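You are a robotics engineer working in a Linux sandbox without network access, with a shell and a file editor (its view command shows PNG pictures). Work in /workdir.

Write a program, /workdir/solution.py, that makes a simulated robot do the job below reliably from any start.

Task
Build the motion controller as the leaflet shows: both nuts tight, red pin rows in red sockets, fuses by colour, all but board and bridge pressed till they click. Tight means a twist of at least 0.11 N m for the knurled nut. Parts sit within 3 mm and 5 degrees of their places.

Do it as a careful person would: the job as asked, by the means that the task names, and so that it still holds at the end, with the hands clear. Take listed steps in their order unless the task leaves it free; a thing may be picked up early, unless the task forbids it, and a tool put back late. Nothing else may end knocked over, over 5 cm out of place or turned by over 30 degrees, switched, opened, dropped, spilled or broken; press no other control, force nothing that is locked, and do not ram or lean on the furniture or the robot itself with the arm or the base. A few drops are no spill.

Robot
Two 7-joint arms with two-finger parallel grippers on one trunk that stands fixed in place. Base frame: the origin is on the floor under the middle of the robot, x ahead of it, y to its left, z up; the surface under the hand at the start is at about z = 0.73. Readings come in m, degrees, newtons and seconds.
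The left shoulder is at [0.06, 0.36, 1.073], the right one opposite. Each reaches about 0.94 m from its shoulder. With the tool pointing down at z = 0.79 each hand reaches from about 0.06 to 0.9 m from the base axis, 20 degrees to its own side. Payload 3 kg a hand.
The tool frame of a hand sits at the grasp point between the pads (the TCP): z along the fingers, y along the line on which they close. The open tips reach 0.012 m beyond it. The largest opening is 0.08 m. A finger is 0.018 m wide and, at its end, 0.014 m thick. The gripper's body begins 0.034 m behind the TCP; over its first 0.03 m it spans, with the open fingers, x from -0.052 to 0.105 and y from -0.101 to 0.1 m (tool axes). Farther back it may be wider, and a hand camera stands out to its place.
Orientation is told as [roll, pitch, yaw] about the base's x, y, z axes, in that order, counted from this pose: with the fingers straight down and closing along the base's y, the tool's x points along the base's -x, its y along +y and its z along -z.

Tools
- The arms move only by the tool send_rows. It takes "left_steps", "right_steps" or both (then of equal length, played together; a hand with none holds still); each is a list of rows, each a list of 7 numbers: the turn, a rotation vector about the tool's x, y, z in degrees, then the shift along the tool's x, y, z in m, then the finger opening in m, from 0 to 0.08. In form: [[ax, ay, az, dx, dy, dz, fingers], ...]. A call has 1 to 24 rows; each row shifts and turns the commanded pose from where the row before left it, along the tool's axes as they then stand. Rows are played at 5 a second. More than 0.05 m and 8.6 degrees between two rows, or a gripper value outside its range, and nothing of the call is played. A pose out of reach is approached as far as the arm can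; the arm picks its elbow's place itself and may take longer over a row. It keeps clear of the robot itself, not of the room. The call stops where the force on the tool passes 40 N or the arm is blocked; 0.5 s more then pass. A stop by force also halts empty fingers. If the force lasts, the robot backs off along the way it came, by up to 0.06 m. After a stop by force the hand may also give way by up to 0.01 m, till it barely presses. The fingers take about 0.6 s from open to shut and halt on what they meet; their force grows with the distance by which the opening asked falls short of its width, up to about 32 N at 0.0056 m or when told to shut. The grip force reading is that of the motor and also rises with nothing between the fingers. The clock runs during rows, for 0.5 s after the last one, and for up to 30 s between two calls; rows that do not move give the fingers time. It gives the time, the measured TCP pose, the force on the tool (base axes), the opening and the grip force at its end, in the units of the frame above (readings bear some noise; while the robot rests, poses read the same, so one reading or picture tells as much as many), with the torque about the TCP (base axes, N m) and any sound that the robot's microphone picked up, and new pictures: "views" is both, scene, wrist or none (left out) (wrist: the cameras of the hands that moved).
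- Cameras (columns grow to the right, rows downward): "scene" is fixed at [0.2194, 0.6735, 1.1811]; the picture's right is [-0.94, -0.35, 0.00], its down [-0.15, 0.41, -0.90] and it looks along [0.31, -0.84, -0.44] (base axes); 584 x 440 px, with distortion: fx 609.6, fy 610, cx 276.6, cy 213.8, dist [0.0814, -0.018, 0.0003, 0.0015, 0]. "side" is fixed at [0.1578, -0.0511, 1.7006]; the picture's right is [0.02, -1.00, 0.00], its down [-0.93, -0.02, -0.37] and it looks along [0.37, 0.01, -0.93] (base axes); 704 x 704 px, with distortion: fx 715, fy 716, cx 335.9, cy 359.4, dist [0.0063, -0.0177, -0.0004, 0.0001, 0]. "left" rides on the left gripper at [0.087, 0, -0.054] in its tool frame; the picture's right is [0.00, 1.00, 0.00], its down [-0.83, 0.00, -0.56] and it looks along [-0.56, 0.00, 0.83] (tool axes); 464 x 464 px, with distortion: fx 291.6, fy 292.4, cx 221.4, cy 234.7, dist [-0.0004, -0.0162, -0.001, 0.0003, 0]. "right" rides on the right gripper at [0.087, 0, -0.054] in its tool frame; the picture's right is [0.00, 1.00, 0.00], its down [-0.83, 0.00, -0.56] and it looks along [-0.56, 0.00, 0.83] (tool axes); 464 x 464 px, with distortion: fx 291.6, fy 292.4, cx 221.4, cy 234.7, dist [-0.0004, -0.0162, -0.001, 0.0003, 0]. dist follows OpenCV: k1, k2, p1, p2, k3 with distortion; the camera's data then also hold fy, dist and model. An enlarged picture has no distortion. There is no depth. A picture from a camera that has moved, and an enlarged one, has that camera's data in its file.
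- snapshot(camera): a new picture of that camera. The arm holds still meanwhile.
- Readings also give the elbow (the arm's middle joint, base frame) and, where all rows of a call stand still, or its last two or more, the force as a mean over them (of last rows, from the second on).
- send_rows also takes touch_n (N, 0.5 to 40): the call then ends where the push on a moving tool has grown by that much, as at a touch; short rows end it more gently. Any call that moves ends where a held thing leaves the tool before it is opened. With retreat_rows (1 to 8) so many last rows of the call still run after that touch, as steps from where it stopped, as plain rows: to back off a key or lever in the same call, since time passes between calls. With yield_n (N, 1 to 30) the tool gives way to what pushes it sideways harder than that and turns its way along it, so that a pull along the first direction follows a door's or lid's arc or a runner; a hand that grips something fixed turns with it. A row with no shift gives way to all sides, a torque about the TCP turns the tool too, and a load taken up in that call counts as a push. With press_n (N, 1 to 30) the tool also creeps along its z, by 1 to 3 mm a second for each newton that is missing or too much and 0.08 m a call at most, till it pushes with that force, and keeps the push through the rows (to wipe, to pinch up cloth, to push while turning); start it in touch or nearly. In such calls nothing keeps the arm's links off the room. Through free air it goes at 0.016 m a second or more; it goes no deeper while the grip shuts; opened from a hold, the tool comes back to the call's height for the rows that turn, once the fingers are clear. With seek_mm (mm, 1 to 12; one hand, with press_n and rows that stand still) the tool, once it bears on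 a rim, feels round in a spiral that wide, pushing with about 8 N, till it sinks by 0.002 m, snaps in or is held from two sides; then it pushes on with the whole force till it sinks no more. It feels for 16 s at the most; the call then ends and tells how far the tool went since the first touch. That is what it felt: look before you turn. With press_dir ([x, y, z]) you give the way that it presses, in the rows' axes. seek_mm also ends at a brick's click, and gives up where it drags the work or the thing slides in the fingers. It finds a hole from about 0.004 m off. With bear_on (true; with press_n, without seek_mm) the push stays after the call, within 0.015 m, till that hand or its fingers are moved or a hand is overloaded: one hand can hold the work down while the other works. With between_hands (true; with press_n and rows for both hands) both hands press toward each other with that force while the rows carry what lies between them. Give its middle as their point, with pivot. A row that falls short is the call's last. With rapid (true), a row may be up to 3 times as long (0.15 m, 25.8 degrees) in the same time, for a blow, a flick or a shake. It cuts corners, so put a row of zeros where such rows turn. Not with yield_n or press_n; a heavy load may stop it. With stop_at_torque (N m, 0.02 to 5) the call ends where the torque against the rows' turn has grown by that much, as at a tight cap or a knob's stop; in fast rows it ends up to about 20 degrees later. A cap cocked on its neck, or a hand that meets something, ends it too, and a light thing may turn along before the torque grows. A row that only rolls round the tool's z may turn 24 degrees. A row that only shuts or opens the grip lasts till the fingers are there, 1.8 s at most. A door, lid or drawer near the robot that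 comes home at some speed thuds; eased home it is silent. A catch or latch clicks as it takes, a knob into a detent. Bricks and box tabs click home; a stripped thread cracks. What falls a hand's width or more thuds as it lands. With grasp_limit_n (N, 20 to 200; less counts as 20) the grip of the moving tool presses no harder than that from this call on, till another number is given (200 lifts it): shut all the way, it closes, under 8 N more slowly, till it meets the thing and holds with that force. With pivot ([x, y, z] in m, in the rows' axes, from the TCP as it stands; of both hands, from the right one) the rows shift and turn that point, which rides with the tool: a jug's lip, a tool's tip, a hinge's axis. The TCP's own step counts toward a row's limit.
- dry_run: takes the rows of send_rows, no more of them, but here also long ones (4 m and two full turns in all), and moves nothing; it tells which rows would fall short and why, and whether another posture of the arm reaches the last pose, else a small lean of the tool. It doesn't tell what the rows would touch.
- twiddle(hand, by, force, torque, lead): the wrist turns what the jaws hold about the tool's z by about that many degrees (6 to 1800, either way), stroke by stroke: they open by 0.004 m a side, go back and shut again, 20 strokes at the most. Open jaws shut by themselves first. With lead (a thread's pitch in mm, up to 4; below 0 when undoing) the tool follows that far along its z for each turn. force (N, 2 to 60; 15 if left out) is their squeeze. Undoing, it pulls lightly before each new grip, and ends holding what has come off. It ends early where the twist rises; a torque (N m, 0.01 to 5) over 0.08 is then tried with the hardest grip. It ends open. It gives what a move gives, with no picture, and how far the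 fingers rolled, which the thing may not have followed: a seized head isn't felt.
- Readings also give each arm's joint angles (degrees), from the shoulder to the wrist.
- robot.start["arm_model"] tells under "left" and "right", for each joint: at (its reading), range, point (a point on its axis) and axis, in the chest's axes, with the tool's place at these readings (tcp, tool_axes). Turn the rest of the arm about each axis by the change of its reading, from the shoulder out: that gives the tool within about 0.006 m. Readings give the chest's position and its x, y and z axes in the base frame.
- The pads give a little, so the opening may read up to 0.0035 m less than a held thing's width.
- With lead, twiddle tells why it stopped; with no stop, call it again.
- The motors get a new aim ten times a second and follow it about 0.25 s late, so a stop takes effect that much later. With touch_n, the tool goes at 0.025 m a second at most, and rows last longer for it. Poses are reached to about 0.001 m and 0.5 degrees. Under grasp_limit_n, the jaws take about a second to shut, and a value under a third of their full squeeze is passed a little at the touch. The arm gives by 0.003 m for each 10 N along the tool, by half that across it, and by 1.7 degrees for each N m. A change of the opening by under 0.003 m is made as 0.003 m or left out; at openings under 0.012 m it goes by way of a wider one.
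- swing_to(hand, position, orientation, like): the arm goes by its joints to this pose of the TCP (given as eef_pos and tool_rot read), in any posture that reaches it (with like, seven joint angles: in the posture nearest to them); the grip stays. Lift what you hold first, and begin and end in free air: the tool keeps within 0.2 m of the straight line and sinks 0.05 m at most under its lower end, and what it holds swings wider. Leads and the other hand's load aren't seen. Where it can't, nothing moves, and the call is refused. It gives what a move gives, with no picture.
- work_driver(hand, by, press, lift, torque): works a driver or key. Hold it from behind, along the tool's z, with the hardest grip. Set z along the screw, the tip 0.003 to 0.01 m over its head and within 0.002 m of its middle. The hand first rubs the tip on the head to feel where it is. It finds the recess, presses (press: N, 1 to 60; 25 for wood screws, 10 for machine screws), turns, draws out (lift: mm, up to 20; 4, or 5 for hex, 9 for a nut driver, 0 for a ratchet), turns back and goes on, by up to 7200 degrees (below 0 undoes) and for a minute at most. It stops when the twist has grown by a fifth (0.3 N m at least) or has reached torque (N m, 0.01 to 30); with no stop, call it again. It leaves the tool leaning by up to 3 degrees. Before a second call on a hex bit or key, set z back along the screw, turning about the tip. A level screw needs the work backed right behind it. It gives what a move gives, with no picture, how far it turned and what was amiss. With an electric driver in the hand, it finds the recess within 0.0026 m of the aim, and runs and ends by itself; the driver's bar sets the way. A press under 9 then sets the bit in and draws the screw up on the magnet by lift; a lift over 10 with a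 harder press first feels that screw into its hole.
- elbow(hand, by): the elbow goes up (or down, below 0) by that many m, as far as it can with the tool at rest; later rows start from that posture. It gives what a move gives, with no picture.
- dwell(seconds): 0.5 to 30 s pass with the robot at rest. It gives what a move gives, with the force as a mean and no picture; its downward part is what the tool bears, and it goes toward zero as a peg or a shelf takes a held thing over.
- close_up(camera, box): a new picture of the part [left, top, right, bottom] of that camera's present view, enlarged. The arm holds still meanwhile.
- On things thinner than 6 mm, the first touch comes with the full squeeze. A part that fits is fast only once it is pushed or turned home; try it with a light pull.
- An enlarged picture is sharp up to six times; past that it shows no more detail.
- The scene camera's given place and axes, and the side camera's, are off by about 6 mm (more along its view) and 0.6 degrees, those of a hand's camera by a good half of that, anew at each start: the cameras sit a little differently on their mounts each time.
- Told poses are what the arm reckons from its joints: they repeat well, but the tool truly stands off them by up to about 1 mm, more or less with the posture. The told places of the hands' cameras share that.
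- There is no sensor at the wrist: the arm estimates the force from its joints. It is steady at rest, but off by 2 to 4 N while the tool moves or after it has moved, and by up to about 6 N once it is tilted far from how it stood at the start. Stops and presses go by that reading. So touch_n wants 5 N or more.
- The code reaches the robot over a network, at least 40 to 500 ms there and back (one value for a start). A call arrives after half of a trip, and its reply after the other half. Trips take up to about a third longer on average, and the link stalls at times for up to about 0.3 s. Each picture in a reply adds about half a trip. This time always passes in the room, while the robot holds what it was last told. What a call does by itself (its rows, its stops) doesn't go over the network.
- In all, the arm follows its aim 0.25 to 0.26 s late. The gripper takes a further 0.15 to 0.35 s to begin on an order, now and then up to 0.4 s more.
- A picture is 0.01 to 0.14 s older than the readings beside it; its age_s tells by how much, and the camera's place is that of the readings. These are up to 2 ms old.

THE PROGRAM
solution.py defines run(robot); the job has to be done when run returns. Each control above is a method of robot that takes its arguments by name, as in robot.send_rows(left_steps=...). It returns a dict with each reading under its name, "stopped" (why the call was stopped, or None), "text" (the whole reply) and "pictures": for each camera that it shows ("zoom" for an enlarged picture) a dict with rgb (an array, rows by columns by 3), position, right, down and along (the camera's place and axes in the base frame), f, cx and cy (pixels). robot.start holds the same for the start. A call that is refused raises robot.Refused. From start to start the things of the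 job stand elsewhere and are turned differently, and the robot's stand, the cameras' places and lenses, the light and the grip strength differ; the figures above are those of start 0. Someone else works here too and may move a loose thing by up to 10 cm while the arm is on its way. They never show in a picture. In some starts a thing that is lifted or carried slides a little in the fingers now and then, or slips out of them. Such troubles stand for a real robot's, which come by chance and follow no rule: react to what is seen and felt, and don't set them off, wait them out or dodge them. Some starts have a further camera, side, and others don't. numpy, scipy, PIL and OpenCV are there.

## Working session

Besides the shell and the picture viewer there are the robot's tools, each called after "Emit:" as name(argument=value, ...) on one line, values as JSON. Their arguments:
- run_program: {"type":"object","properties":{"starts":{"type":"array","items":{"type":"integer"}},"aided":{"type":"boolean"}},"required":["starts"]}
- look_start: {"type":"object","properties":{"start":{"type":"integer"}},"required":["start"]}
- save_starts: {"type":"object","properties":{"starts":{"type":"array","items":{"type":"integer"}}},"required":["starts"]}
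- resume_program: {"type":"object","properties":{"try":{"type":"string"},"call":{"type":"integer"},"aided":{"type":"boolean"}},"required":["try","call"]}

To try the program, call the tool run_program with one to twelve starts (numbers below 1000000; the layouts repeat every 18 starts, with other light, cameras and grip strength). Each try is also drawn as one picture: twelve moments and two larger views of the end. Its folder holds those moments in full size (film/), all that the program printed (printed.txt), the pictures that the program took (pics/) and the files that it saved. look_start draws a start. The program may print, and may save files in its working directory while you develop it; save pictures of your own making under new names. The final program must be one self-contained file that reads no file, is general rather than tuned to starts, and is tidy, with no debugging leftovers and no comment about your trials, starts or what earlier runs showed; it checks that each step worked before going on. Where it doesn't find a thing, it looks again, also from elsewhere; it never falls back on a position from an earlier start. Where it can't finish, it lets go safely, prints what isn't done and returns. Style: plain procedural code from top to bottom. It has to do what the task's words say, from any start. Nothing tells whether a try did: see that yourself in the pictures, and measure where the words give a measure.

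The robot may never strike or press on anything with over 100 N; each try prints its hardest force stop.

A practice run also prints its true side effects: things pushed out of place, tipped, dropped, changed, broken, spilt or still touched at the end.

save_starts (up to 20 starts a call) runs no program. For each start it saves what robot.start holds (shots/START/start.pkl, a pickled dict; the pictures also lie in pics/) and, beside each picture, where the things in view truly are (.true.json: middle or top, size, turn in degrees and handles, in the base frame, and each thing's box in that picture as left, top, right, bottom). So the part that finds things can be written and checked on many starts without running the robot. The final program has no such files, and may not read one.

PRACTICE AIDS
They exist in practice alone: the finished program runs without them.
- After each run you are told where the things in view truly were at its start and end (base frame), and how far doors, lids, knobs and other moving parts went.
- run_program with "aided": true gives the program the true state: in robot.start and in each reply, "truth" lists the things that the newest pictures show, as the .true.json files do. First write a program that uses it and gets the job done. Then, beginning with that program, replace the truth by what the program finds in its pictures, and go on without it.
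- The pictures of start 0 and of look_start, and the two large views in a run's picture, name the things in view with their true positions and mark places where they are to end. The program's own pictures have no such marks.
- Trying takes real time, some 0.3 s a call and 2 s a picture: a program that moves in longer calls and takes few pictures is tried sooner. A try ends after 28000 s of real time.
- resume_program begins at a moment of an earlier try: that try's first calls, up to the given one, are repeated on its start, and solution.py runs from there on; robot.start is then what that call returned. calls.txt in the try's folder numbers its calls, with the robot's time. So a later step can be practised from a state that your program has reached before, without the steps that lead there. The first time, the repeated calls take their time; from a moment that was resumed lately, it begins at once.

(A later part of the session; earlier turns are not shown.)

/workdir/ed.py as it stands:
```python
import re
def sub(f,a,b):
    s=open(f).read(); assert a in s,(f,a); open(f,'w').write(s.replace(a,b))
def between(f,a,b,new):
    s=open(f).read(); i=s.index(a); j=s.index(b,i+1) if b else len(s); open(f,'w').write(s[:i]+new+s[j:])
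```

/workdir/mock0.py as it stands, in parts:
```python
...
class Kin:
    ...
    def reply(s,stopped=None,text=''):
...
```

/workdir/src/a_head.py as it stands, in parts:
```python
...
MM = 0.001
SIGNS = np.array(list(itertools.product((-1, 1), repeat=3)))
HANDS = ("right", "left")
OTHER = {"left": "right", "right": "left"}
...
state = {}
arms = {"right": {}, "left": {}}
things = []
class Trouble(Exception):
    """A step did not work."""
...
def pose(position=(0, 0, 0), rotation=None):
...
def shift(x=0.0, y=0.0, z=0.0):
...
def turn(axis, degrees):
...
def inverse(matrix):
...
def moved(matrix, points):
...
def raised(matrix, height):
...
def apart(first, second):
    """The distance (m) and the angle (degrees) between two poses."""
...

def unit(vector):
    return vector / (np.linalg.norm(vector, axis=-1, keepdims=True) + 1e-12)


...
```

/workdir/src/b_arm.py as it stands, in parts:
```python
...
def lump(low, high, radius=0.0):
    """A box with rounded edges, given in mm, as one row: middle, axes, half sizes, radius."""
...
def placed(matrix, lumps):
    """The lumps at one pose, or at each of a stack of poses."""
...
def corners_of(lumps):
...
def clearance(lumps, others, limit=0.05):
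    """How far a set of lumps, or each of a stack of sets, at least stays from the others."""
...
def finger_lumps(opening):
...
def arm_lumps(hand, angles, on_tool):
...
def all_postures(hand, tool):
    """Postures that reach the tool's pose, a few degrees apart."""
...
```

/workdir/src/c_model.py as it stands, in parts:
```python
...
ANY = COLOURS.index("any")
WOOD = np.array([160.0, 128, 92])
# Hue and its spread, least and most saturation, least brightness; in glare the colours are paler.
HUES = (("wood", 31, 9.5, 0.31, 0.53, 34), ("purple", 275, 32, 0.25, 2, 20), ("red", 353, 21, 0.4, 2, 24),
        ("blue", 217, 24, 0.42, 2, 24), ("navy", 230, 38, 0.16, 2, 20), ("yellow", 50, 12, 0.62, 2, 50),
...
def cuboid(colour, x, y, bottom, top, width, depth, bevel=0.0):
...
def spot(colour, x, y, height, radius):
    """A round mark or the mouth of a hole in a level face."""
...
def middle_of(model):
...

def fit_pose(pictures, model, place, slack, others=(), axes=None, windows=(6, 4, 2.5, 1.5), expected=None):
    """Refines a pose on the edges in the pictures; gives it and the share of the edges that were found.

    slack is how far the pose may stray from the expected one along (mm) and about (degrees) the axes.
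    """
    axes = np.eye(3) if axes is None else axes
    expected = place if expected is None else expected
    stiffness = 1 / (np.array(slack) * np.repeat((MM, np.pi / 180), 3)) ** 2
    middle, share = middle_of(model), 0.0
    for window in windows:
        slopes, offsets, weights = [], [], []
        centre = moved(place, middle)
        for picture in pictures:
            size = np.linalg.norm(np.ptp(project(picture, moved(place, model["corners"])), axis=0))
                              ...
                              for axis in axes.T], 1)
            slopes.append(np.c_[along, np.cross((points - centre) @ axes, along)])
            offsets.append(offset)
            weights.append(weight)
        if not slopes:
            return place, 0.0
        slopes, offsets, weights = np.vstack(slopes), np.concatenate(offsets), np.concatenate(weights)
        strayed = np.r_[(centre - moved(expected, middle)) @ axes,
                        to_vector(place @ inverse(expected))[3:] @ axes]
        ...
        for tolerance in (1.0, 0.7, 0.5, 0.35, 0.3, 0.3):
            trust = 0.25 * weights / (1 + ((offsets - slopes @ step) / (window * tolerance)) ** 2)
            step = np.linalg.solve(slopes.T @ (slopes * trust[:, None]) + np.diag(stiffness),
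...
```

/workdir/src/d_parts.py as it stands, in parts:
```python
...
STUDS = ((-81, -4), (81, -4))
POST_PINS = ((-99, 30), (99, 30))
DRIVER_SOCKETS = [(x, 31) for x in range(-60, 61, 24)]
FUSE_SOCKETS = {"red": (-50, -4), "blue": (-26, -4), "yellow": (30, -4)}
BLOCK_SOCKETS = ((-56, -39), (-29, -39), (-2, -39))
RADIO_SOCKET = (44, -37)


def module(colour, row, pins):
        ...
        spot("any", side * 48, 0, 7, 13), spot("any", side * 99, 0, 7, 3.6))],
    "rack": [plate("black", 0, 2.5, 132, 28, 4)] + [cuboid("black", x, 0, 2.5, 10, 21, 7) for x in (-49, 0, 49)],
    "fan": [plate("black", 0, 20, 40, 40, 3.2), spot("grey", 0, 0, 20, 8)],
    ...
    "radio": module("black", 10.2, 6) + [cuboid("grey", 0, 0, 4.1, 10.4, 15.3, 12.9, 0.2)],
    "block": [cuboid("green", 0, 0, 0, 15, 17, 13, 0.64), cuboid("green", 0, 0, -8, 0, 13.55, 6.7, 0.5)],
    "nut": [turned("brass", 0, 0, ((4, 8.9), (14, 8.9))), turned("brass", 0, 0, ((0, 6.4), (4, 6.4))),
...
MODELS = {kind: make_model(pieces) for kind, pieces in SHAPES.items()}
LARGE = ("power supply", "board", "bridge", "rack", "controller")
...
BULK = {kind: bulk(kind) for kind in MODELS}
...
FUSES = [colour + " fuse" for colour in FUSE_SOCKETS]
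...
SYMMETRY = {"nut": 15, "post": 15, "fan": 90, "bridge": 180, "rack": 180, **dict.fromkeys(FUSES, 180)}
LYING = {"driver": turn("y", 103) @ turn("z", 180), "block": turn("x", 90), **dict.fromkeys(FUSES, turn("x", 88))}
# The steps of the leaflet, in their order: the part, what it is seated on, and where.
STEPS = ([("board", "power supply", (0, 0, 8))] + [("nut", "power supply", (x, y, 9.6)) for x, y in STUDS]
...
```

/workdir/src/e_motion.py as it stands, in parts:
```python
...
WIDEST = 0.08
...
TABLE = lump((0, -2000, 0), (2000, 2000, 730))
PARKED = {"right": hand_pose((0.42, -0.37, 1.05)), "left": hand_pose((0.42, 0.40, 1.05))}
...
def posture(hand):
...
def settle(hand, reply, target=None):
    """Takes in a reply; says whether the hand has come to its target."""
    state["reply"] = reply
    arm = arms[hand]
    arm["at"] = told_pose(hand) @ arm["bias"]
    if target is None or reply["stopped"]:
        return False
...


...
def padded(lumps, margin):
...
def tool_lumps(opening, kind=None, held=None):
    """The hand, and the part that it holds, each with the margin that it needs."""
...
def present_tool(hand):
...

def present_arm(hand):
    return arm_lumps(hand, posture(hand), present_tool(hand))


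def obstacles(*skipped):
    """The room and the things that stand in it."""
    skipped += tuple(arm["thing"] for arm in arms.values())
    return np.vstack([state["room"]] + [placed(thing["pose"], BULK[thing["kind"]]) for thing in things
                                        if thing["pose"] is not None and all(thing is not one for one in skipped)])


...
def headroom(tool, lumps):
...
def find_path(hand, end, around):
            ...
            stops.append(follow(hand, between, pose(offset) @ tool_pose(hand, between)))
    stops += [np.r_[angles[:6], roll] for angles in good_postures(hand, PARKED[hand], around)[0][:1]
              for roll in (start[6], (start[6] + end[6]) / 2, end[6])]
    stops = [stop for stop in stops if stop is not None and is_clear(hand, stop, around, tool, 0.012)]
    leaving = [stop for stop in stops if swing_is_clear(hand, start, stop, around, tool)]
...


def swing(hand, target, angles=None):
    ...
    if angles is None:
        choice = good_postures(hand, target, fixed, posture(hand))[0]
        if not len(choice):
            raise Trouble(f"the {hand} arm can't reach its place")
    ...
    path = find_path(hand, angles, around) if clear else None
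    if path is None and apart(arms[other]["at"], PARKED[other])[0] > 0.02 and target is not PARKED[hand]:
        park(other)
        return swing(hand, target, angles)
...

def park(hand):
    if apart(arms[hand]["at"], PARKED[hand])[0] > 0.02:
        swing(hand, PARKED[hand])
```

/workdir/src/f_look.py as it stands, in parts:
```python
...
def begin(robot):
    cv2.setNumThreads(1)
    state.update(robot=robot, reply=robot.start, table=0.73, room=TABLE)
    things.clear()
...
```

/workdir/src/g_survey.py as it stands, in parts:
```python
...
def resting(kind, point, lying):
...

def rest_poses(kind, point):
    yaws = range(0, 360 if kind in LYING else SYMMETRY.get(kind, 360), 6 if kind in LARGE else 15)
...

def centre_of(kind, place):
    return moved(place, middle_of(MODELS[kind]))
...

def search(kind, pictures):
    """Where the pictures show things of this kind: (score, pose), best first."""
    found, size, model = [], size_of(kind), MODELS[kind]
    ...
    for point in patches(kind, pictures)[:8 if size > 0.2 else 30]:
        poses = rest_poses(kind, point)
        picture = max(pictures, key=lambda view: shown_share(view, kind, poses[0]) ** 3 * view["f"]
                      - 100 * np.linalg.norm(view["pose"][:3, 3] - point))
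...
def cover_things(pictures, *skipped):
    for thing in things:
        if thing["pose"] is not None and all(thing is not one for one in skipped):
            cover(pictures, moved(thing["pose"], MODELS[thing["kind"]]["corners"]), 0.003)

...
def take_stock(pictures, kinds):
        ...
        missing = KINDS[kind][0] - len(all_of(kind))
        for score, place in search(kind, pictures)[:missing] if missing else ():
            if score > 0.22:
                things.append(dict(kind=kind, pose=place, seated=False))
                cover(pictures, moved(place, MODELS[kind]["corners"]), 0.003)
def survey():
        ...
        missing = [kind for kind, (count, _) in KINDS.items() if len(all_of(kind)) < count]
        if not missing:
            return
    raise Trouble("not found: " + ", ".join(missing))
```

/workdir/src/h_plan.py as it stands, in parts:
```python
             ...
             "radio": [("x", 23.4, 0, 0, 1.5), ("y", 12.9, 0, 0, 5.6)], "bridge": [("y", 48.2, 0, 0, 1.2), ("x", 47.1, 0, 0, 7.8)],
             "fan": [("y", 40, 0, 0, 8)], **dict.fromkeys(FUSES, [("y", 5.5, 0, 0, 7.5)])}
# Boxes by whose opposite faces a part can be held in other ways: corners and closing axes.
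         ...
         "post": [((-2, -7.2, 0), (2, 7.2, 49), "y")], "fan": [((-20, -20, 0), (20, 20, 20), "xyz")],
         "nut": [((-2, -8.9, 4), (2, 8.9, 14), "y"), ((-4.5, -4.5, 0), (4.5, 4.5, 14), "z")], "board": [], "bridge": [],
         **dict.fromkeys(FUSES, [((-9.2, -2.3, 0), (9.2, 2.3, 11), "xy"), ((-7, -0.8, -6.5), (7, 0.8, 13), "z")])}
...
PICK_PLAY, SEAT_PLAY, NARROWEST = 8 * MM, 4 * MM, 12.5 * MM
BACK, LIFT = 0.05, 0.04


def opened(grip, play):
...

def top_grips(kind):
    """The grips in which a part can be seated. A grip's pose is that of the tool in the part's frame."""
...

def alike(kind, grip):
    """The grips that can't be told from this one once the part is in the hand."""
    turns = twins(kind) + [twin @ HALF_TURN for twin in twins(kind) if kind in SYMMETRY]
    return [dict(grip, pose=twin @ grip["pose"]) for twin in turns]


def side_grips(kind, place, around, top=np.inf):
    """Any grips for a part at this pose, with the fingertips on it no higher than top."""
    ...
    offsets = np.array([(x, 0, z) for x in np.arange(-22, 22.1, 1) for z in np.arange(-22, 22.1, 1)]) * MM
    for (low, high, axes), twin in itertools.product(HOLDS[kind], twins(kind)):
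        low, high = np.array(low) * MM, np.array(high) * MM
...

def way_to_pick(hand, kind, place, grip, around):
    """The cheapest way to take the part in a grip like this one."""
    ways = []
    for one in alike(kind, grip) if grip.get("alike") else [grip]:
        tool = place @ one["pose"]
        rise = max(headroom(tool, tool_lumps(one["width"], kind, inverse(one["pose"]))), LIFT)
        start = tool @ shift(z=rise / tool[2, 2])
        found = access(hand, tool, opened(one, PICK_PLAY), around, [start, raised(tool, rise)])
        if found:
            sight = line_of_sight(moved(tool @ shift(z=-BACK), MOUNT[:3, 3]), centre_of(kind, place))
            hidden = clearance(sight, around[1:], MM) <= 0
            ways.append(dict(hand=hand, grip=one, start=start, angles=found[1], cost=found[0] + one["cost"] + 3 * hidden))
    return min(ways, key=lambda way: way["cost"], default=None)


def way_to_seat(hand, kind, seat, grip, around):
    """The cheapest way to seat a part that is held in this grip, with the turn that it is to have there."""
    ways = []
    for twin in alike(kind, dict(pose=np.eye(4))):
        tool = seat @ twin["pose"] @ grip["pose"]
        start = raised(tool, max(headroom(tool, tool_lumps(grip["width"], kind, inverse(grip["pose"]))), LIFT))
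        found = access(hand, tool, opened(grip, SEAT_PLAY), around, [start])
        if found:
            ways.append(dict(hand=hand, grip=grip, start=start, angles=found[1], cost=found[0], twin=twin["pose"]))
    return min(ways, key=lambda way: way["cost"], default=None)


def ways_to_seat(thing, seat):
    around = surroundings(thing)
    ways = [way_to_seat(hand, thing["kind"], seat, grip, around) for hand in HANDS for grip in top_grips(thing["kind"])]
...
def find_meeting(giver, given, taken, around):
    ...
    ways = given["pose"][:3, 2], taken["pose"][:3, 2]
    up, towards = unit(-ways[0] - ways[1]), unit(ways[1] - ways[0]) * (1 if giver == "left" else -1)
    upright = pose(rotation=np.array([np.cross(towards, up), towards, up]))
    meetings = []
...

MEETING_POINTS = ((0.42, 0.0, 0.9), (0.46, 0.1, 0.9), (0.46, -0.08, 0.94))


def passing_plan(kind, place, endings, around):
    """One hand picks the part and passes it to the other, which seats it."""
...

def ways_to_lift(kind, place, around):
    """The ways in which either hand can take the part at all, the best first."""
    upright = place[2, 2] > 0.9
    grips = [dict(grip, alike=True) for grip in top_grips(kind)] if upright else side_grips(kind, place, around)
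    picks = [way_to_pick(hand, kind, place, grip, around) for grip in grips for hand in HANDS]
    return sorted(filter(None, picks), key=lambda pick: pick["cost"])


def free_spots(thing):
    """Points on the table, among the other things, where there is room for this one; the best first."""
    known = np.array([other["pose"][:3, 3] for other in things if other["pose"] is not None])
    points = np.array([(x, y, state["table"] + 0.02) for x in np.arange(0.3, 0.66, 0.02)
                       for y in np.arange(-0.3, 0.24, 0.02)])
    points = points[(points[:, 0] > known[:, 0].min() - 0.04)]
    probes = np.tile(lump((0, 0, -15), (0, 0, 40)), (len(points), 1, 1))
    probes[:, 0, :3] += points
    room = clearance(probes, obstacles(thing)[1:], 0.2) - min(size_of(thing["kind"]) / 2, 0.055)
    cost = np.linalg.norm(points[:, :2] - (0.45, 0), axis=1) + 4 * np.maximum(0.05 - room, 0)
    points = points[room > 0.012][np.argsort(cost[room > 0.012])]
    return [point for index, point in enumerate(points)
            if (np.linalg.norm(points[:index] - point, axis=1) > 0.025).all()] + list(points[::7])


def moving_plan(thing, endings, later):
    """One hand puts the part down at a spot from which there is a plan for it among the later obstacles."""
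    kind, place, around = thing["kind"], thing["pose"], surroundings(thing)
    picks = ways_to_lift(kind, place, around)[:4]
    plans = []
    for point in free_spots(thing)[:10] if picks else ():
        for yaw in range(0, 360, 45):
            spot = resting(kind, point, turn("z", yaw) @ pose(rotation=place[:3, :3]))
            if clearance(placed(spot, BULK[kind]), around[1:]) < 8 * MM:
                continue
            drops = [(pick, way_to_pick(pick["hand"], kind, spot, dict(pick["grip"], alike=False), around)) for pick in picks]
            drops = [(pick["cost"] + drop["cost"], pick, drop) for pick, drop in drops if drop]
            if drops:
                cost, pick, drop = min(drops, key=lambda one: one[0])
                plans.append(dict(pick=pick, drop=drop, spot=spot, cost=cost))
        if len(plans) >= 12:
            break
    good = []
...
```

View /workdir/v/a.jpg

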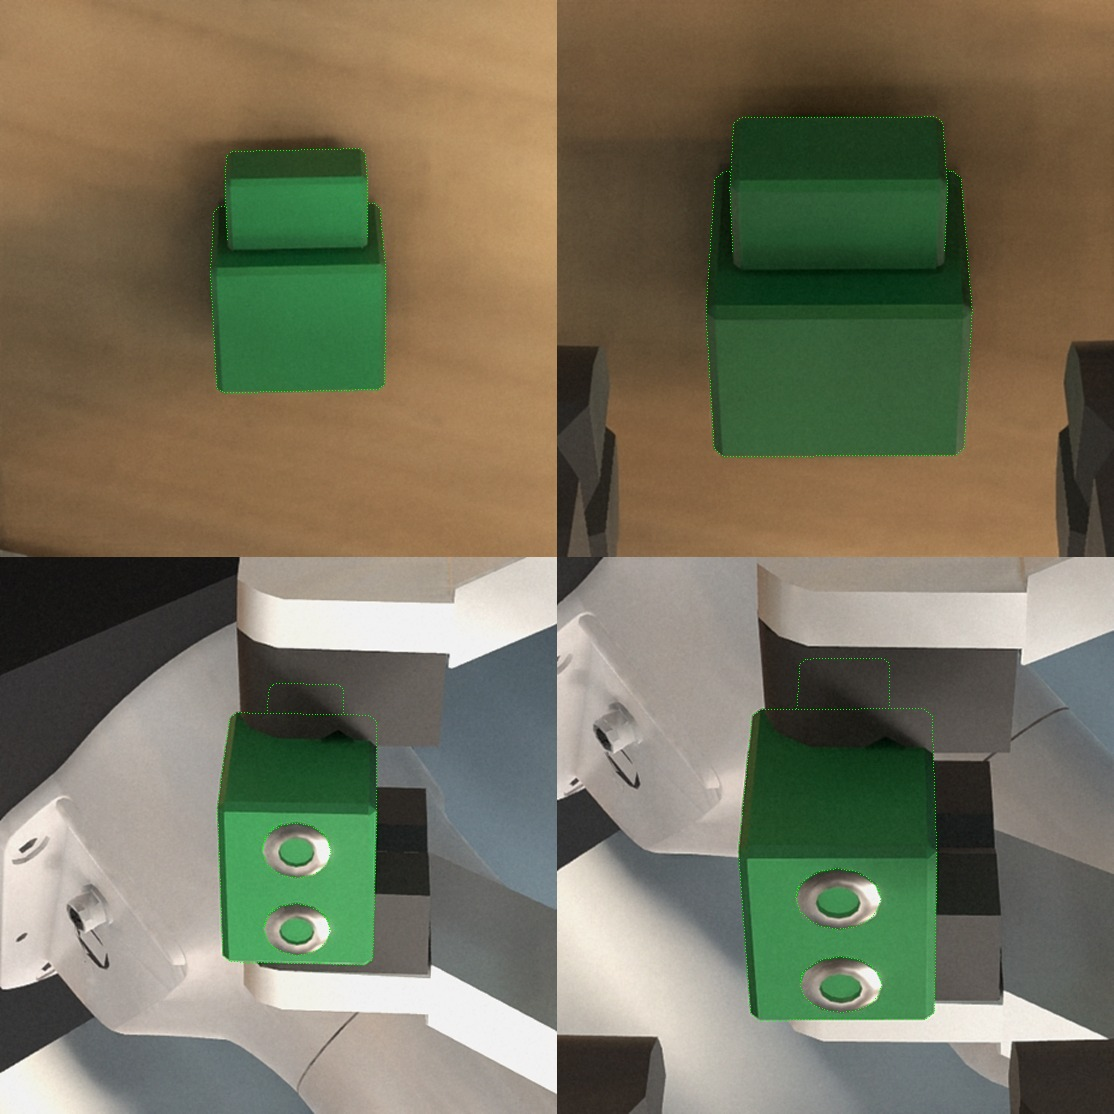

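```bash
cd /workdir && cp -r src /tmp/src_before && cat > e1.py <<'E'
from ed import *
f='src/c_model.py'
sub(f,'''        slopes, offsets, weights = [], [], []
        centre = moved(place, middle)
''','''        found, centre = [], moved(place, middle)
''')
sub(f,'''            slopes.append(np.c_[along, np.cross((points - centre) @ axes, along)])
            offsets.append(offset)
            weights.append(weight)
        if not slopes:
            return place, 0.0
        slopes, offsets, weights = np.vstack(slopes), np.concatenate(offsets), np.concatenate(weights)
''','''            # All the points of an edge share the error that the model has there.
            error = MODEL_ERROR * picture["f"] / np.linalg.norm(centre - picture["pose"][:3, 3])
            variance = 4 + np.bincount(edges["edge"], weight)[edges["edge"]] * error ** 2
            found.append((np.c_[along, np.cross((points - centre) @ axes, along)], offset, weight, variance))
        if not found:
            return place, 0.0
        slopes, offsets, weights, variances = map(np.concatenate, zip(*found))
''')
sub(f,'trust = 0.25 * weights / (1','trust = weights / variances / (1')
sub(f,'WOOD = np.array([160.0, 128, 92])\n','WOOD = np.array([160.0, 128, 92])\nMODEL_ERROR = 0.07 * MM\n')
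sub(f,', windows=(6, 4, 2.5, 1.5), expected=None):',', windows=(6, 4, 2.5, 1.5)):')
sub(f,'    expected = place if expected is None else expected\n','    expected = place\n')
sub(f,'may stray from the expected one along','may stray from the given one along')

f='src/d_parts.py'
sub(f,'''cuboid("green", 0, 0, -8, 0, 13.55, 6.7, 0.5)],''','''cuboid("green", 0, 0, -7.9, 0, 13.6, 6.8, 0.5)]
    + [spot("any", x, 0, 15.1, 2.83) for x in (-4.2, 4.2)],''')
between(f,'# The steps of the leaflet',None,'''# The steps of the leaflet, in their order: the part and its seat on the power supply.
STEPS = [(kind, pose(np.array(seat) * MM)) for kind, seat in (
    ("board", (0, 0, 8)), *(("nut", (x, y, 9.6)) for x, y in STUDS),
    *(("driver", (x, y, 18.1)) for x, y in DRIVER_SOCKETS),
    *((colour + " fuse", (x, y, 18.6)) for colour, (x, y) in FUSE_SOCKETS.items()),
    *(("block", (x, y, 19.1)) for x, y in BLOCK_SOCKETS), ("radio", (*RADIO_SOCKET, 18.1)),
    *(("post", (x, y, 0)) for x, y in POST_PINS), ("bridge", (0, 30, 49)), ("fan", (0, 30, 56)))]


def twins(kind):
    """The turns about its z that leave a part as it was."""
    return [turn("z", angle) for angle in range(0, 360, SYMMETRY.get(kind, 360))]


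def ways_to_lie(kind):
    """The turns in which a part can come to rest on the table, the most upright first."""
    faces = ConvexHull(MODELS[kind]["corners"]).equations
    middle = middle_of(MODELS[kind])
    found = []
    for face in faces[np.argsort(faces[:, 2])]:
        lying = pose(rotation=Rotation.align_vectors([(0, 0, -1)], [face[:3]])[0].as_matrix())
        foot = middle - face[:3] * (face[:3] @ middle + face[3]) + 0.6 * MM * SIGNS[::2] * (1, 1, 0) @ lying[:3, :3]
        if ((foot @ faces[:, :3].T + faces[:, 3] < 1e-7).all()
                and all((one @ twin)[2, :3] @ lying[2, :3] < 0.98 for one in found for twin in twins(kind))):
            found.append(lying)
    return found[:1] if kind in LARGE else found


WAYS_TO_LIE = {kind: ways_to_lie(kind) for kind in MODELS}
RACK_SEATS = [shift(x * MM, 0, 11.7 * MM) for x in RACK_HOLDERS]


''')
sub(f,'for x in (-49, 0, 49)]','for x in RACK_HOLDERS]')
sub(f,'RADIO_SOCKET = (44, -37)\n','RADIO_SOCKET = (44, -37)\nRACK_HOLDERS = (-49, 0, 49)\n')
E
python3 e1.py; sed -i 's/^def twins(kind):\n    """The turns about its z that leave a part as it was, but//' src/h_plan.py; export OMP_NUM_THREADS=1 OPENBLAS_NUM_THREADS=1; python3 - <<'E'
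import glob
for f in sorted(glob.glob('/workdir/src/[a-d]*.py')): exec(open(f).read())
np.set_printoptions(precision=2,suppress=True)
for k,w in WAYS_TO_LIE.items(): print(k,[x[2,:3] for x in w])
E
```

```text
power supply [array([0., 0., 1.])]
board [array([0., 0., 1.])]
bridge [array([0., 0., 1.])]
rack [array([0., 0., 1.])]
fan [array([0., 0., 1.]), array([-1.,  0.,  0.]), array([-0.,  0., -1.])]
driver [array([0., 0., 1.]), array([ 0.  ,  0.98, -0.22]), array([-0.  , -0.98, -0.22]), array([ 0.97,  0.  , -0.23]), array([-0.97,  0.  , -0.23]), array([-0.,  0., -1.])]
radio [array([0., 0., 1.]), array([1.  , 0.  , 0.04]), array([-1.  ,  0.  ,  0.04]), array([0., 1., 0.]), array([-0., -1.,  0.]), array([ 0.8,  0. , -0.6]), array([-0.8,  0. , -0.6]), array([-0.,  0., -1.])]
block [array([0., 0., 1.]), array([-0., -1.,  0.]), array([-1.,  0.,  0.]), array([0., 1., 0.]), array([1., 0., 0.]), array([-0.,  0., -1.])]
nut [array([0., 0., 1.]), array([ 0.13, -0.84,  0.53]), array([-0.45, -0.89,  0.  ]), array([-0.,  0., -1.])]
post [array([0., 0., 1.]), array([0.89, 0.45, 0.  ]), array([-0.,  0., -1.])]
red fuse [array([-0.  , -1.  ,  0.04]), array([1.  , 0.  , 0.03]), array([-0.,  0., -1.])]
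blue fuse [array([-0.  , -1.  ,  0.04]), array([1.  , 0.  , 0.03]), array([-0.,  0., -1.])]
yellow fuse [array([-0.  , -1.  ,  0.04]), array([1.  , 0.  , 0.03]), array([-0.,  0., -1.])]
```

```bash
cd /workdir && cat > e2.py <<'E'
from ed import *
f='src/e_motion.py'
sub(f,'''    state["reply"] = reply
    arm = arms[hand]
''','''    state["reply"] = reply
    state["heard"] += str(reply.get("heard", ""))
    arm = arms[hand]
''')
sub(f,'''def present_arm(hand):
    return arm_lumps(hand, posture(hand), present_tool(hand))
''','''def present_arm(hand):
    return arm_lumps(hand, posture(hand), present_tool(hand))


PARKED_ANGLES = {hand: min(all_postures(hand, PARKED[hand]), key=strain) for hand in HANDS}
PARKED_ARM = {hand: padded(arm_lumps(hand, PARKED_ANGLES[hand], tool_lumps(WIDEST)), 10 * MM) for hand in HANDS}
''')
sub(f,'''    stops += [np.r_[angles[:6], roll] for angles in good_postures(hand, PARKED[hand], around)[0][:1]
              for roll in (start[6], (start[6] + end[6]) / 2, end[6])]
''','''    stops += [np.r_[PARKED_ANGLES[hand][:6], roll] for roll in (start[6], (start[6] + end[6]) / 2, end[6])]
''')
sub(f,'''        choice = good_postures(hand, target, fixed, posture(hand))[0]
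''','''        choice = good_postures(hand, target, np.vstack([fixed, PARKED_ARM[other]]), posture(hand))[0]
''')
sub(f,'''    if path is None and apart(arms[other]["at"], PARKED[other])[0] > 0.02 and target is not PARKED[hand]:
''','''    if path is None and not (is_parked(other) or arms[other]["thing"] or target is PARKED[hand]):
''')
sub(f,'''def park(hand):
    if apart(arms[hand]["at"], PARKED[hand])[0] > 0.02:
        swing(hand, PARKED[hand])
''','''def is_parked(hand):
    return np.abs(posture(hand) - PARKED_ANGLES[hand]).max() < 15 and apart(arms[hand]["at"], PARKED[hand])[0] < 0.02


def park(hand):
    if not is_parked(hand):
        swing(hand, PARKED[hand], PARKED_ANGLES[hand])
''')
f='src/f_look.py'
sub(f,'table=0.73, room=TABLE)','table=0.73, room=TABLE, heard="", tried=[])')

f='src/g_survey.py'
between(f,'def rest_poses','def centre_of','''def rest_poses(kind, point, lying):
    repeat = SYMMETRY.get(kind, 360) if abs(lying[2, 2]) > 0.99 else 360
    return [resting(kind, point, turn("z", yaw) @ lying) for yaw in range(0, repeat, 6 if kind in LARGE else 15)]


''')
sub(f,'''def search(kind, pictures):
    """Where the pictures show things of this kind: (score, pose), best first."""''','''def search(kind, pictures, ways):
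    """Where the pictures show things of this kind that lie in one of these ways: (score, pose), best first."""''')
sub(f,'poses = rest_poses(kind, point)\n','poses = [place for lying in ways for place in rest_poses(kind, point, lying)]\n')
sub(f,'search(kind, pictures)[:missing] if','search(kind, pictures, [LYING.get(kind, np.eye(4))])[:missing] if')
sub(f,'things.append(dict(kind=kind, pose=place, seated=False))','things.append(dict(kind=kind, pose=place, seated=False, lost=False))')
sub(f,'''        if thing["pose"] is not None and all(thing is not one for one in skipped):
            cover(''','''        if all(thing is not one for one in skipped):
            cover(''')
sub('src/e_motion.py','if thing["pose"] is not None and all(thing','if all(thing')
sub(f,'''    raise Trouble("not found: " + ", ".join(missing))''','''    raise Trouble("not found: " + ", ".join(missing))

''')

f='src/h_plan.py'
between(f,'def twins(kind):','def top_grips','')
sub(f,'[("y", 5.5, 0, 0, 7.5)])}','[("y", 5.5, 0, 0, 6.8)])}')
sub(f,'''"nut": [((-2, -8.9, 4), (2, 8.9, 14), "y"), ((-4.5, -4.5, 0), (4.5, 4.5, 14), "z")], "board": [], "bridge": [],''',
 '''"nut": [((-2, -8.9, 4), (2, 8.9, 14), "y"), ((-2, -6.4, 0), (2, 6.4, 4), "y")], "board": [], "bridge": [],''')
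sub(f,'BACK, LIFT = 0.05, 0.04\n','BACK, LIFT = 0.05, 0.04\nMEETING_POINTS = ((0.42, 0.0, 0.9), (0.46, 0.1, 0.9), (0.46, -0.08, 0.94))\n')
sub(f,'''MEETING_POINTS = ((0.42, 0.0, 0.9), (0.46, 0.1, 0.9), (0.46, -0.08, 0.94))


def passing_plan''','def passing_plan')
between(f,'def alike(','def side_grips','''def alike(kind, grip):
    """The grips that can't be told from this one once the part is in the hand."""
    return [dict(grip, pose=twin @ grip["pose"]) for twin in twins(kind)]


''')
sub(f,'itertools.product(HOLDS[kind], twins(kind)):','itertools.product(HOLDS[kind], twins(kind)[:1 + (len(twins(kind)) - 1) // 2]):')
between(f,'def way_to_pick','def ways_to_seat','''def way_to_pick(hand, kind, place, grip, around):
    """The cheapest way to take the part in a grip like this one; grips that have failed there cost more."""
    ways, room = [], np.vstack([around, PARKED_ARM[OTHER[hand]]])
    for one in alike(kind, grip) if grip.get("alike") else [grip]:
        tool = place @ one["pose"]
        rise = max(headroom(tool, tool_lumps(one["width"], kind, inverse(one["pose"]))), LIFT)
        start = tool @ shift(z=rise / tool[2, 2])
        found = access(hand, tool, opened(one, PICK_PLAY), room, [start, raised(tool, rise)])
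        if found:
            sight = line_of_sight(moved(tool @ shift(z=-BACK), MOUNT[:3, 3]), centre_of(kind, place))
            doubts = int(clearance(sight, around[1:], MM) <= 0)
            doubts += sum(side == hand and is_near(tool, tried, 0.01, 20) for side, tried in state["tried"])
            ways.append(dict(hand=hand, grip=one, start=start, angles=found[1], cost=found[0] + one["cost"] + 3 * doubts))
    return min(ways, key=lambda way: way["cost"], default=None)


def way_to_seat(hand, kind, seat, grip, around):
    """The cheapest way to seat a part that is held in this grip, with the turn that it is to have there."""
    ways, room = [], np.vstack([around, PARKED_ARM[OTHER[hand]]])
    for twin in twins(kind):
        tool = seat @ twin @ grip["pose"]
        start = raised(tool, max(headroom(tool, tool_lumps(grip["width"], kind, inverse(grip["pose"]))), LIFT))
        found = access(hand, tool, opened(grip, SEAT_PLAY), room, [start])
        if found:
            ways.append(dict(hand=hand, grip=grip, start=start, angles=found[1], cost=found[0], twin=twin))
    return min(ways, key=lambda way: way["cost"], default=None)


''')
sub(f,'''    up, towards = unit(-ways[0] - ways[1]), unit(ways[1] - ways[0]) * (1 if giver == "left" else -1)
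''','''    up = unit(-ways[0] - ways[1]) if ways[0] @ ways[1] > -0.9999 else given["pose"][:3, 0]
    towards = unit(ways[1] - ways[0]) * (1 if giver == "left" else -1)
''')
between(f,'def ways_to_lift',None,'''def ways_to_lift(kind, place, around):
    """The ways in which either hand can take the part at all, the best first."""
    grips = [dict(grip, alike=True) for grip in top_grips(kind)] if place[2, 2] > 0.9 else []
    picks = [way_to_pick(hand, kind, place, grip, around) for grip in grips for hand in HANDS]
    if not any(picks):
        picks = [way_to_pick(hand, kind, place, grip, around) for grip in side_grips(kind, place, around) for hand in HANDS]
    return sorted(filter(None, picks), key=lambda pick: pick["cost"])


def free_spots(thing):
    """Points on the table, among the other things, where there is room for this one; the best first."""
    points = np.array([(x, y, state["table"] + 0.02) for x in np.arange(state["front"], 0.66, 0.02)
                       for y in np.arange(-0.3, 0.24, 0.02)])
    probes = np.tile(lump((0, 0, -15), (0, 0, 40)), (len(points), 1, 1))
    probes[:, 0, :3] += points
    room = clearance(probes, obstacles(thing)[1:], 0.2) - min(size_of(thing["kind"]) / 2, 0.045)
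    cost = np.linalg.norm(points[:, :2] - (0.45, 0), axis=1) + 4 * np.maximum(0.035 + size_of(thing["kind"]) - room, 0)
    spots = []
    for point in points[room > 0.012][np.argsort(cost[room > 0.012])]:
        if all(np.linalg.norm(point - spot) > 0.035 for spot in spots):
            spots.append(point)
    return spots


def ways_to_lay(thing, picks, lying):
    """Plans in which the part is taken in one of these ways and laid like this at a free spot, the best first."""
    kind, around = thing["kind"], surroundings(thing)
    drops = []
    for pick in picks:
        tool = resting(kind, (0, 0), lying) @ pick["grip"]["pose"]
        tips = corners_of(placed(tool, finger_lumps(opened(pick["grip"], PICK_PLAY))))[:, 2].min()
        if tool[2, 2] < -0.55 and tips > state["table"] - 4 * MM:
            drops.append((pick, max(state["table"] + 0.3 * MM - tips, 0)))
    plans = []
    for point in free_spots(thing)[:15] if drops else ():
        for yaw in range(0, 360, 45):
            spot = resting(kind, point, turn("z", yaw) @ lying)
            if clearance(placed(spot, BULK[kind]), around[1:]) < 8 * MM:
                continue
            ways = [(pick, way_to_pick(pick["hand"], kind, raised(spot, fall), dict(pick["grip"], alike=False), around))
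                    for pick, fall in drops[:4]]
            ways = [dict(pick=pick, drop=drop, spot=spot, cost=pick["cost"] + drop["cost"]) for pick, drop in ways if drop]
            plans += sorted(ways, key=lambda way: way["cost"])[:1]
        if len(plans) >= 12:
            break
    return sorted(plans, key=lambda plan: plan["cost"])


def ways_to_rest(kind, place):
    """The turns in which the part can rest, those nearest to this pose first."""
    ways = []
    for lying in sorted((way @ twin for way in WAYS_TO_LIE[kind] for twin in twins(kind)),
                        key=lambda way: -way[2, :3] @ place[2, :3]):
        if all(lying[2, :3] @ way[2, :3] < 0.8 for way in ways):
            ways.append(lying)
    return ways


def moving_plan(thing, picks, endings, later):
    """One hand puts the part down at a spot from which there is a plan for it among the later obstacles."""
    for lying in ways_to_rest(thing["kind"], thing["pose"]):
        good = []
        for plan in ways_to_lay(thing, picks, lying):
            onward = best_plan(thing["kind"], plan["spot"], endings, later)
            if onward:
                good.append(dict(plan, cost=plan["cost"] + onward["cost"]))
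            if len(good) >= 3:
                break
        if good:
            return min(good, key=lambda plan: plan["cost"])
    return None


def seat_of(step):
    return all_of("power supply")[0]["pose"] @ STEPS[step][1]


def last_step(kind):
    return max(step for step, (one, _) in enumerate(STEPS) if one == kind)


def loose_parts():
    return [thing for thing in things if thing["kind"] in TOP_GRIPS and not thing["seated"]]


def foreseen(thing, *skipped):
    """The obstacles as they will be when the last part of this kind has its turn."""
    step = last_step(thing["kind"])
    gone = [other for other in things if other["kind"] in TOP_GRIPS and last_step(other["kind"]) < step]
    seated = [padded(placed(seat_of(earlier), BULK[STEPS[earlier][0]]), 1.5 * MM) for earlier in range(step)]
    return np.vstack([surroundings(thing, *gone, *skipped), *seated])


def blocker_of(thing):
    """The loose part that does most to keep the hands from this one."""
    lumps = placed(thing["pose"], BULK[thing["kind"]])
    gaps = [(clearance(lumps, placed(other["pose"], BULK[other["kind"]]), 0.12), other)
            for other in loose_parts() if other is not thing]
    near = [other for gap, other in sorted(gaps, key=lambda pair: pair[0] - 0.07 * (pair[1]["kind"] == "post"))
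            if gap < 0.12]
    for other in near[:4]:
        if ways_to_lift(thing["kind"], thing["pose"], surroundings(thing, other)):
            return other
    return near[0] if near else None


''')
f='src/a_head.py'
sub(f,'''def unit(vector):''','''def is_near(first, second, distance, angle):
    return np.less(apart(first, second), (distance, angle)).all()


def unit(vector):''')
f='src/g_survey.py'
sub(f,'''        if not missing:
            return
''','''        if not missing:
            state["front"] = min(thing["pose"][0, 3] for thing in things) - 0.03
            return
''')
E
python3 e2.py
cat > t7.py <<'E'
import sys
from lib import *
import truth
def setup(n):
    d=pickle.load(open(f'v/lay{n}.pkl','rb')); things.clear()
    things.extend(dict(kind=k,pose=p,seated=False,lost=False) for k,p in d['things']); [a.update(thing=None) for a in arms.values()]
    state.update(table=0.73,wall=d['wall'],leaflets=d['leaflets'],room=np.vstack([TABLE,d['wall'],d['leaflets']]),tried=[],front=min(t['pose'][0,3] for t in things)-0.03)
    rack=all_of('rack')[0]
    for t in truth.things(n):
        if 'fuse' in t['name'] and 'rack' not in t['name']:
            f=min([x for x in things if x['kind'] in FUSES],key=lambda x:np.linalg.norm(x['pose'][:2,3]-t['centre'][:2]))
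            if t['centre'][2]>0.743: f['pose']=min([rack['pose']@s for s in RACK_SEATS],key=lambda p:np.linalg.norm(p[:2,3]-t['centre'][:2]))
            elif t['centre'][2]>0.7335: f['pose']=raised(f['pose'],t['centre'][2]-0.7325)
def relocate(thing,depth=0):
    kind=thing['kind']
    for _ in range(3):
        picks=ways_to_lift(kind,thing['pose'],surroundings(thing))
        if picks: break
        b=blocker_of(thing)
        if b is None or depth>1: return 'BLOCKED'
        s=relocate(b,depth+1); LINE.append(f'[{b["kind"][:3]} {s}]')
    else: return 'BLOCKED'
    m=moving_plan(thing,picks,ways_to_seat(thing,seat_of(last_step(kind))),foreseen(thing))
    if not m: return 'NOMOVE'
    thing['pose']=m['spot']; return 'm'+m['pick']['hand'][0]
LINE=[]
if __name__=='__main__':
  for n in map(int,sys.argv[1:]):
    setup(n); t0=time.process_time(); LINE[:]=[f'{n}:']
    for th in loose_parts():
        if clearance(placed(th['pose'],BULK[th['kind']]),placed(all_of('power supply')[0]['pose'],BULK['power supply'][:1]),0.2)<0.11 and not ways_to_lift(th['kind'],th['pose'],foreseen(th,*loose_parts())):
            LINE.append(f'early {th["kind"][:3]} {relocate(th)}')
    for step,(kind,_) in enumerate(STEPS):
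        t=time.process_time(); seat=seat_of(step); tag=''
        for _ in range(3):
            loose=[x for x in all_of(kind) if not x['seated']]; E=ways_to_seat(loose[0],seat); p=None
            for th in loose:
                p=best_plan(kind,th['pose'],E,surroundings(th))
                if p: break
            if p or not E: break
            tag+=relocate(loose[0])
        LINE.append(f"{kind[:3]}:{tag}"+('NOSEAT' if not E else 'NOPLAN' if not p else f"{p['pick']['hand'][0].upper()}{'>' if 'meeting' in p else ''}{p['cost']:.0f}"+(f"l{p['ending']['grip']['cost']*10:.0f}" if p['ending']['grip']['cost']>1 else ''))+(f'({time.process_time()-t:.0f}s)' if time.process_time()-t>8 else ''))
        th.update(pose=seat,seated=True)
    print(' '.join(LINE),f'{time.process_time()-t0:.0f}s',flush=True)
E
export OMP_NUM_THREADS=1 OPENBLAS_NUM_THREADS=1; (timeout 560 python3 t7.py 0 2 4 6 8 10 12 14 16 > v/p1.txt 2>&1 &) ; timeout 560 python3 t7.py 1 3 5 7 9 11 13 15 17 > v/p2.txt 2>&1; sleep 10; cat v/p1.txt v/p2.txt | sort -n
```

```text
0: boa:R0 nut:R0 nut:R0 dri:R>4 dri:R>5 dri:L>4 dri:R>4 dri:R>3 dri:L>3 red:NOMOVENOMOVENOMOVENOPLAN blu:NOMOVENOMOVENOMOVENOPLAN yel:NOMOVENOMOVENOMOVENOPLAN blo:L>4 blo:L>4 [pos mr] blo:mrL>5(10s) rad:R4l18 pos:L2l15 pos:R0 bri:R1 fan:R1 46s
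1: early blu NOMOVE boa:R0 nut:L1 nut:R0 dri:R>4 dri:L>4 dri:R>5 dri:L>4 dri:R>4 dri:L>3 red:NOMOVENOMOVENOMOVENOPLAN [blo mr] blu:BLOCKEDBLOCKEDBLOCKEDNOPLAN yel:NOMOVENOMOVENOMOVENOPLAN blo:L>3 blo:L>8 blo:mrL>4 rad:mrR1 pos:R1 pos:R0 bri:R0 fan:L4 37s
2: boa:L1 nut:R0 nut:R0 dri:L>4 dri:L>4 dri:L>4 dri:L>4 dri:L>3 dri:L>3 red:NOMOVENOMOVENOMOVENOPLAN [pos mr] blu:NOMOVENOMOVENOMOVENOPLAN(9s) yel:NOMOVENOMOVENOMOVENOPLAN blo:R>5 blo:R>4 blo:R>5 rad:mrR1 pos:R0 pos:L0 bri:L1 fan:R4l15 33s
3: boa:R1 nut:R0 nut:R0 dri:L>4 dri:L>4 dri:L>4 dri:L>5 dri:L>3 dri:L>3 red:NOMOVENOMOVENOMOVENOPLAN blu:NOMOVENOMOVENOMOVENOPLAN yel:NOMOVENOMOVENOMOVENOPLAN blo:R>6 blo:R>6 blo:mlL>4 rad:R5l33 pos:R0 pos:R0 bri:L1 fan:R2 30s
4: boa:R1 nut:R1 nut:R1 dri:L>3 dri:R>4 dri:L>5 dri:L>4 dri:L>3 dri:R>4 red:NOMOVENOMOVENOMOVENOPLAN blu:NOMOVENOMOVENOMOVENOPLAN yel:NOMOVENOMOVENOMOVENOPLAN blo:R>5 blo:L>8 blo:mrR>3 rad:R3 pos:R3l15 pos:R2 bri:L1 fan:R2 25s
5: boa:L1 nut:R1 nut:R1 dri:R>3 dri:R>3 dri:L>4 dri:R>4 dri:mrR>3 dri:mlR>3 red:NOMOVENOMOVENOMOVENOPLAN blu:NOMOVENOMOVENOMOVENOPLAN yel:NOMOVENOMOVENOMOVENOPLAN blo:L>4 blo:mrL>3 blo:mrL>4 rad:mrL1 pos:R0 pos:R0 bri:L1 fan:L2 36s
6: boa:R1 nut:R0 nut:R0 dri:L>4 dri:L>4 dri:L>4 dri:L>4 dri:L>3 dri:L>3 red:NOMOVENOMOVENOMOVENOPLAN blu:NOMOVENOMOVENOMOVENOPLAN yel:NOMOVENOMOVENOMOVENOPLAN blo:R>7l30 blo:R>9l30 blo:mrL>3 rad:R1 pos:R4l30 pos:R2l15 bri:R1 fan:R2 32s
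7: early dri mr boa:L1 nut:R1 nut:R0 dri:L>3 dri:R>3 dri:L>4 dri:R>4 dri:R>3 dri:R>4 red:NOMOVENOMOVENOMOVENOPLAN blu:NOMOVENOMOVENOMOVENOPLAN yel:NOMOVENOMOVENOMOVENOPLAN blo:R>4 blo:L>3 blo:mrL>4 rad:R1 pos:R1 pos:R1 bri:R1 fan:R2 42s
8: boa:L0 nut:R0 nut:R0 dri:L>4 dri:R>8 dri:R>4 dri:L>7 dri:R>3 dri:R>3 red:NOMOVENOMOVENOMOVENOPLAN blu:NOMOVENOMOVENOMOVENOPLAN yel:NOMOVENOMOVENOMOVENOPLAN blo:R>6 blo:mrL>3 blo:mrL>4 rad:R1 pos:R2 pos:R0 bri:R1 fan:R3l15 40s
9: [pos mr] [yel NOMOVE] [yel NOMOVE] early blu BLOCKED boa:L1 nut:R0 nut:R0 dri:L>6 dri:L>4 dri:L>4 dri:L>5 dri:L>3 dri:mrL>3 red:NOMOVENOMOVENOMOVENOPLAN [yel NOMOVE] [yel NOMOVE] [yel NOMOVE] [yel NOMOVE] [yel NOMOVE] [yel NOMOVE] [yel NOMOVE] [yel NOMOVE] [yel NOMOVE] blu:BLOCKEDBLOCKEDBLOCKEDNOPLAN(16s) yel:NOMOVENOMOVENOMOVENOPLAN blo:R>4 blo:R>5 blo:mlR>4 rad:R2 pos:R0 pos:R0 bri:R0 fan:R1 60s
10: boa:L3l18 nut:R0 nut:R0 dri:L>4 dri:L>3 dri:L>5 dri:L>4 dri:L>3 dri:L>4 red:NOMOVENOMOVENOMOVENOPLAN blu:NOMOVENOMOVENOMOVENOPLAN yel:NOMOVENOMOVENOMOVENOPLAN blo:R>4 blo:mrL>4 blo:mrL>4 rad:R1 pos:R0 pos:R0 bri:R0 fan:R1 34s
11: boa:R1 nut:R1 nut:R1 dri:L>3 dri:R>4 dri:R>5 dri:R>4 dri:R>3 dri:L>3 red:NOMOVENOMOVENOMOVENOPLAN blu:NOMOVENOMOVENOMOVENOPLAN yel:NOMOVENOMOVENOMOVENOPLAN blo:L>8 blo:mrL>3 [pos mr] blo:mrR>4(12s) rad:L2 pos:L1 pos:L0 bri:L1 fan:R2 47s
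12: boa:R0 nut:R1 nut:mrR0 dri:R>3 dri:L>3 dri:L>5 dri:R>5 dri:R>4 dri:R>3 red:NOMOVENOMOVENOMOVENOPLAN blu:R1 yel:NOMOVENOMOVENOMOVENOPLAN blo:R>4 blo:mrL>4 blo:mrL>4 rad:BLOCKEDBLOCKEDBLOCKEDNOPLAN pos:L1 pos:R2l15 bri:L2 fan:R2 45s
13: early blu NOMOVE boa:R0 nut:R0 nut:R0 dri:L>3 dri:L>4 dri:L>4 dri:L>4 dri:L>4 dri:L>4 red:NOMOVENOMOVENOMOVENOPLAN [pos mr] [blo mr] [yel NOMOVE] [yel NOMOVE] [yel NOMOVE] [yel NOMOVE] [yel NOMOVE] [yel NOMOVE] [yel NOMOVE] blu:BLOCKEDBLOCKEDBLOCKEDNOPLAN(21s) yel:NOMOVENOMOVENOMOVENOPLAN blo:R>5 blo:L>4 blo:mrR>5 rad:R1 pos:R0 pos:R0 bri:R1 fan:R1 51s
14: boa:L1 nut:R0 nut:R0 dri:L>3 dri:L>3 dri:R>6 dri:L>4 dri:mrL>3 dri:mlL>3 red:NOMOVENOMOVENOMOVENOPLAN blu:NOMOVENOMOVENOMOVENOPLAN [blo mr] [fan mr] [blo mr] yel:BLOCKEDBLOCKEDBLOCKEDNOPLAN blo:R>3 blo:R>3 blo:R>5 rad:R2 pos:R1 pos:R1 bri:R1 fan:R1 44s
15: boa:R1 nut:R0 nut:R0 dri:L>3 dri:L>3 dri:R>5 dri:L>4 dri:L>3 dri:mrL>3 red:NOMOVENOMOVENOMOVENOPLAN blu:NOMOVENOMOVENOMOVENOPLAN yel:NOMOVENOMOVENOMOVENOPLAN blo:L>4 blo:mrR>3 blo:mrL>3 rad:R1 pos:R0 pos:R0 bri:R1 fan:R1 40s
16: early blo mr boa:R0 nut:R0 nut:R0 dri:R>5 dri:L>4 dri:R>4 dri:L>4 dri:L>3 dri:L>3 red:NOMOVENOMOVENOMOVENOPLAN blu:NOMOVENOMOVENOMOVENOPLAN yel:NOMOVENOMOVENOMOVENOPLAN blo:R>8 blo:R>5 blo:L>4 rad:R1 pos:R1 pos:R0 bri:R1 fan:BLOCKEDBLOCKEDBLOCKEDNOPLAN 36s
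17: early blu NOMOVE boa:R0 nut:R0 nut:R0 dri:R>3 dri:R>7 dri:L>4 dri:L>4 dri:R>5 dri:L>3 red:NOMOVENOMOVENOMOVENOPLAN [rad mr] [yel NOMOVE] [yel NOMOVE] [yel NOMOVE] [yel NOMOVE] [yel NOMOVE] [yel NOMOVE] [yel NOMOVE] [yel NOMOVE] blu:BLOCKEDBLOCKEDBLOCKEDNOPLAN yel:NOMOVENOMOVENOMOVENOPLAN blo:L>8 blo:R>8 blo:mrL>4 rad:R1 pos:L2l15 pos:L2 bri:R1 fan:R3l15 48s
```

```bash
cd /workdir && export OMP_NUM_THREADS=1 OPENBLAS_NUM_THREADS=1 && cat > t12.py <<'E'
from t7 import *
setup(0)
th=all_of('red fuse')[0]; around=surroundings(th)
for tip in (7.5,7.2,6.8):
    TOP_GRIPS['red fuse']=[("y",5.5,0,0,tip)]
    G=side_grips('red fuse',th['pose'],around,(tip-1.4)*MM)
    T=top_grips('red fuse')
    print(tip,len(G),[(round(g['cost'],1),round(hands_clear(g,T[0])*1000,1)) for g in G])
for n,k in ((12,'radio'),(16,'fan')):
    setup(n); th=all_of(k)[0]; print(n,k,th['pose'][:3,3],Rotation.from_matrix(th['pose'][:3,:3]).as_euler('xyz',degrees=True))
    around=surroundings(th,*loose_parts())
    for g in top_grips(k):
        for one in alike(k,g):
            tool=th['pose']@one['pose']
            print('  ',round(g['cost'],1),(clearance(placed(tool,tool_lumps(opened(one,PICK_PLAY))),around,0.02)*1000).round(1),[bool(way_to_pick(h,k,th['pose'],one,around)) for h in HANDS],end=';')
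    print()
E
python3 t12.py
```

```text
7.5 2 [(np.float64(2.6), np.float64(-37.0)), (np.float64(2.6), np.float64(4.0))]
7.2 2 [(np.float64(2.6), np.float64(-37.0)), (np.float64(2.6), np.float64(3.7))]
6.8 0 []
12 radio [ 0.274 -0.481  0.736] [ -0.002  -0.006 -31.947]
   0.0 -27.0 [False, False];   0.0 -10.6 [False, False];   1.5 -18.4 [False, False];   1.5 2.6 [False, False];   1.5 -33.0 [False, False];   1.5 -33.0 [False, False];   3.0 5.3 [False, False];   3.0 6.7 [False, False];   3.0 -53.1 [False, False];   3.0 -53.1 [False, False];   0.3 -35.8 [False, False];   0.3 -35.8 [False, False];   1.8 -49.8 [False, False];   1.8 -49.8 [False, False];   1.8 -27.2 [False, False];   1.8 -27.2 [False, False];   3.3 -62.3 [False, False];   3.3 -62.3 [False, False];   3.3 -20.0 [False, False];   3.3 -20.0 [False, False];
16 fan [ 0.699 -0.262  0.73 ] [-0.002 -0.012 71.246]
   0.0 -2.2 [False, False];   0.0 8.0 [True, False];   0.0 -2.2 [False, False];   0.0 8.0 [True, False];   1.5 -0.9 [False, False];   1.5 -0.7 [False, False];   1.5 -3.7 [False, False];   1.5 7.6 [True, False];   1.5 -3.7 [False, False];   1.5 -1.7 [False, False];   1.5 -0.9 [False, False];   1.5 4.7 [True, False];   3.0 1.2 [True, False];   3.0 -5.3 [False, False];   3.0 -5.9 [False, False];   3.0 7.2 [True, False];   3.0 -5.9 [False, False];   3.0 -20.9 [False, False];   3.0 1.2 [True, False];   3.0 -21.3 [False, False];
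```

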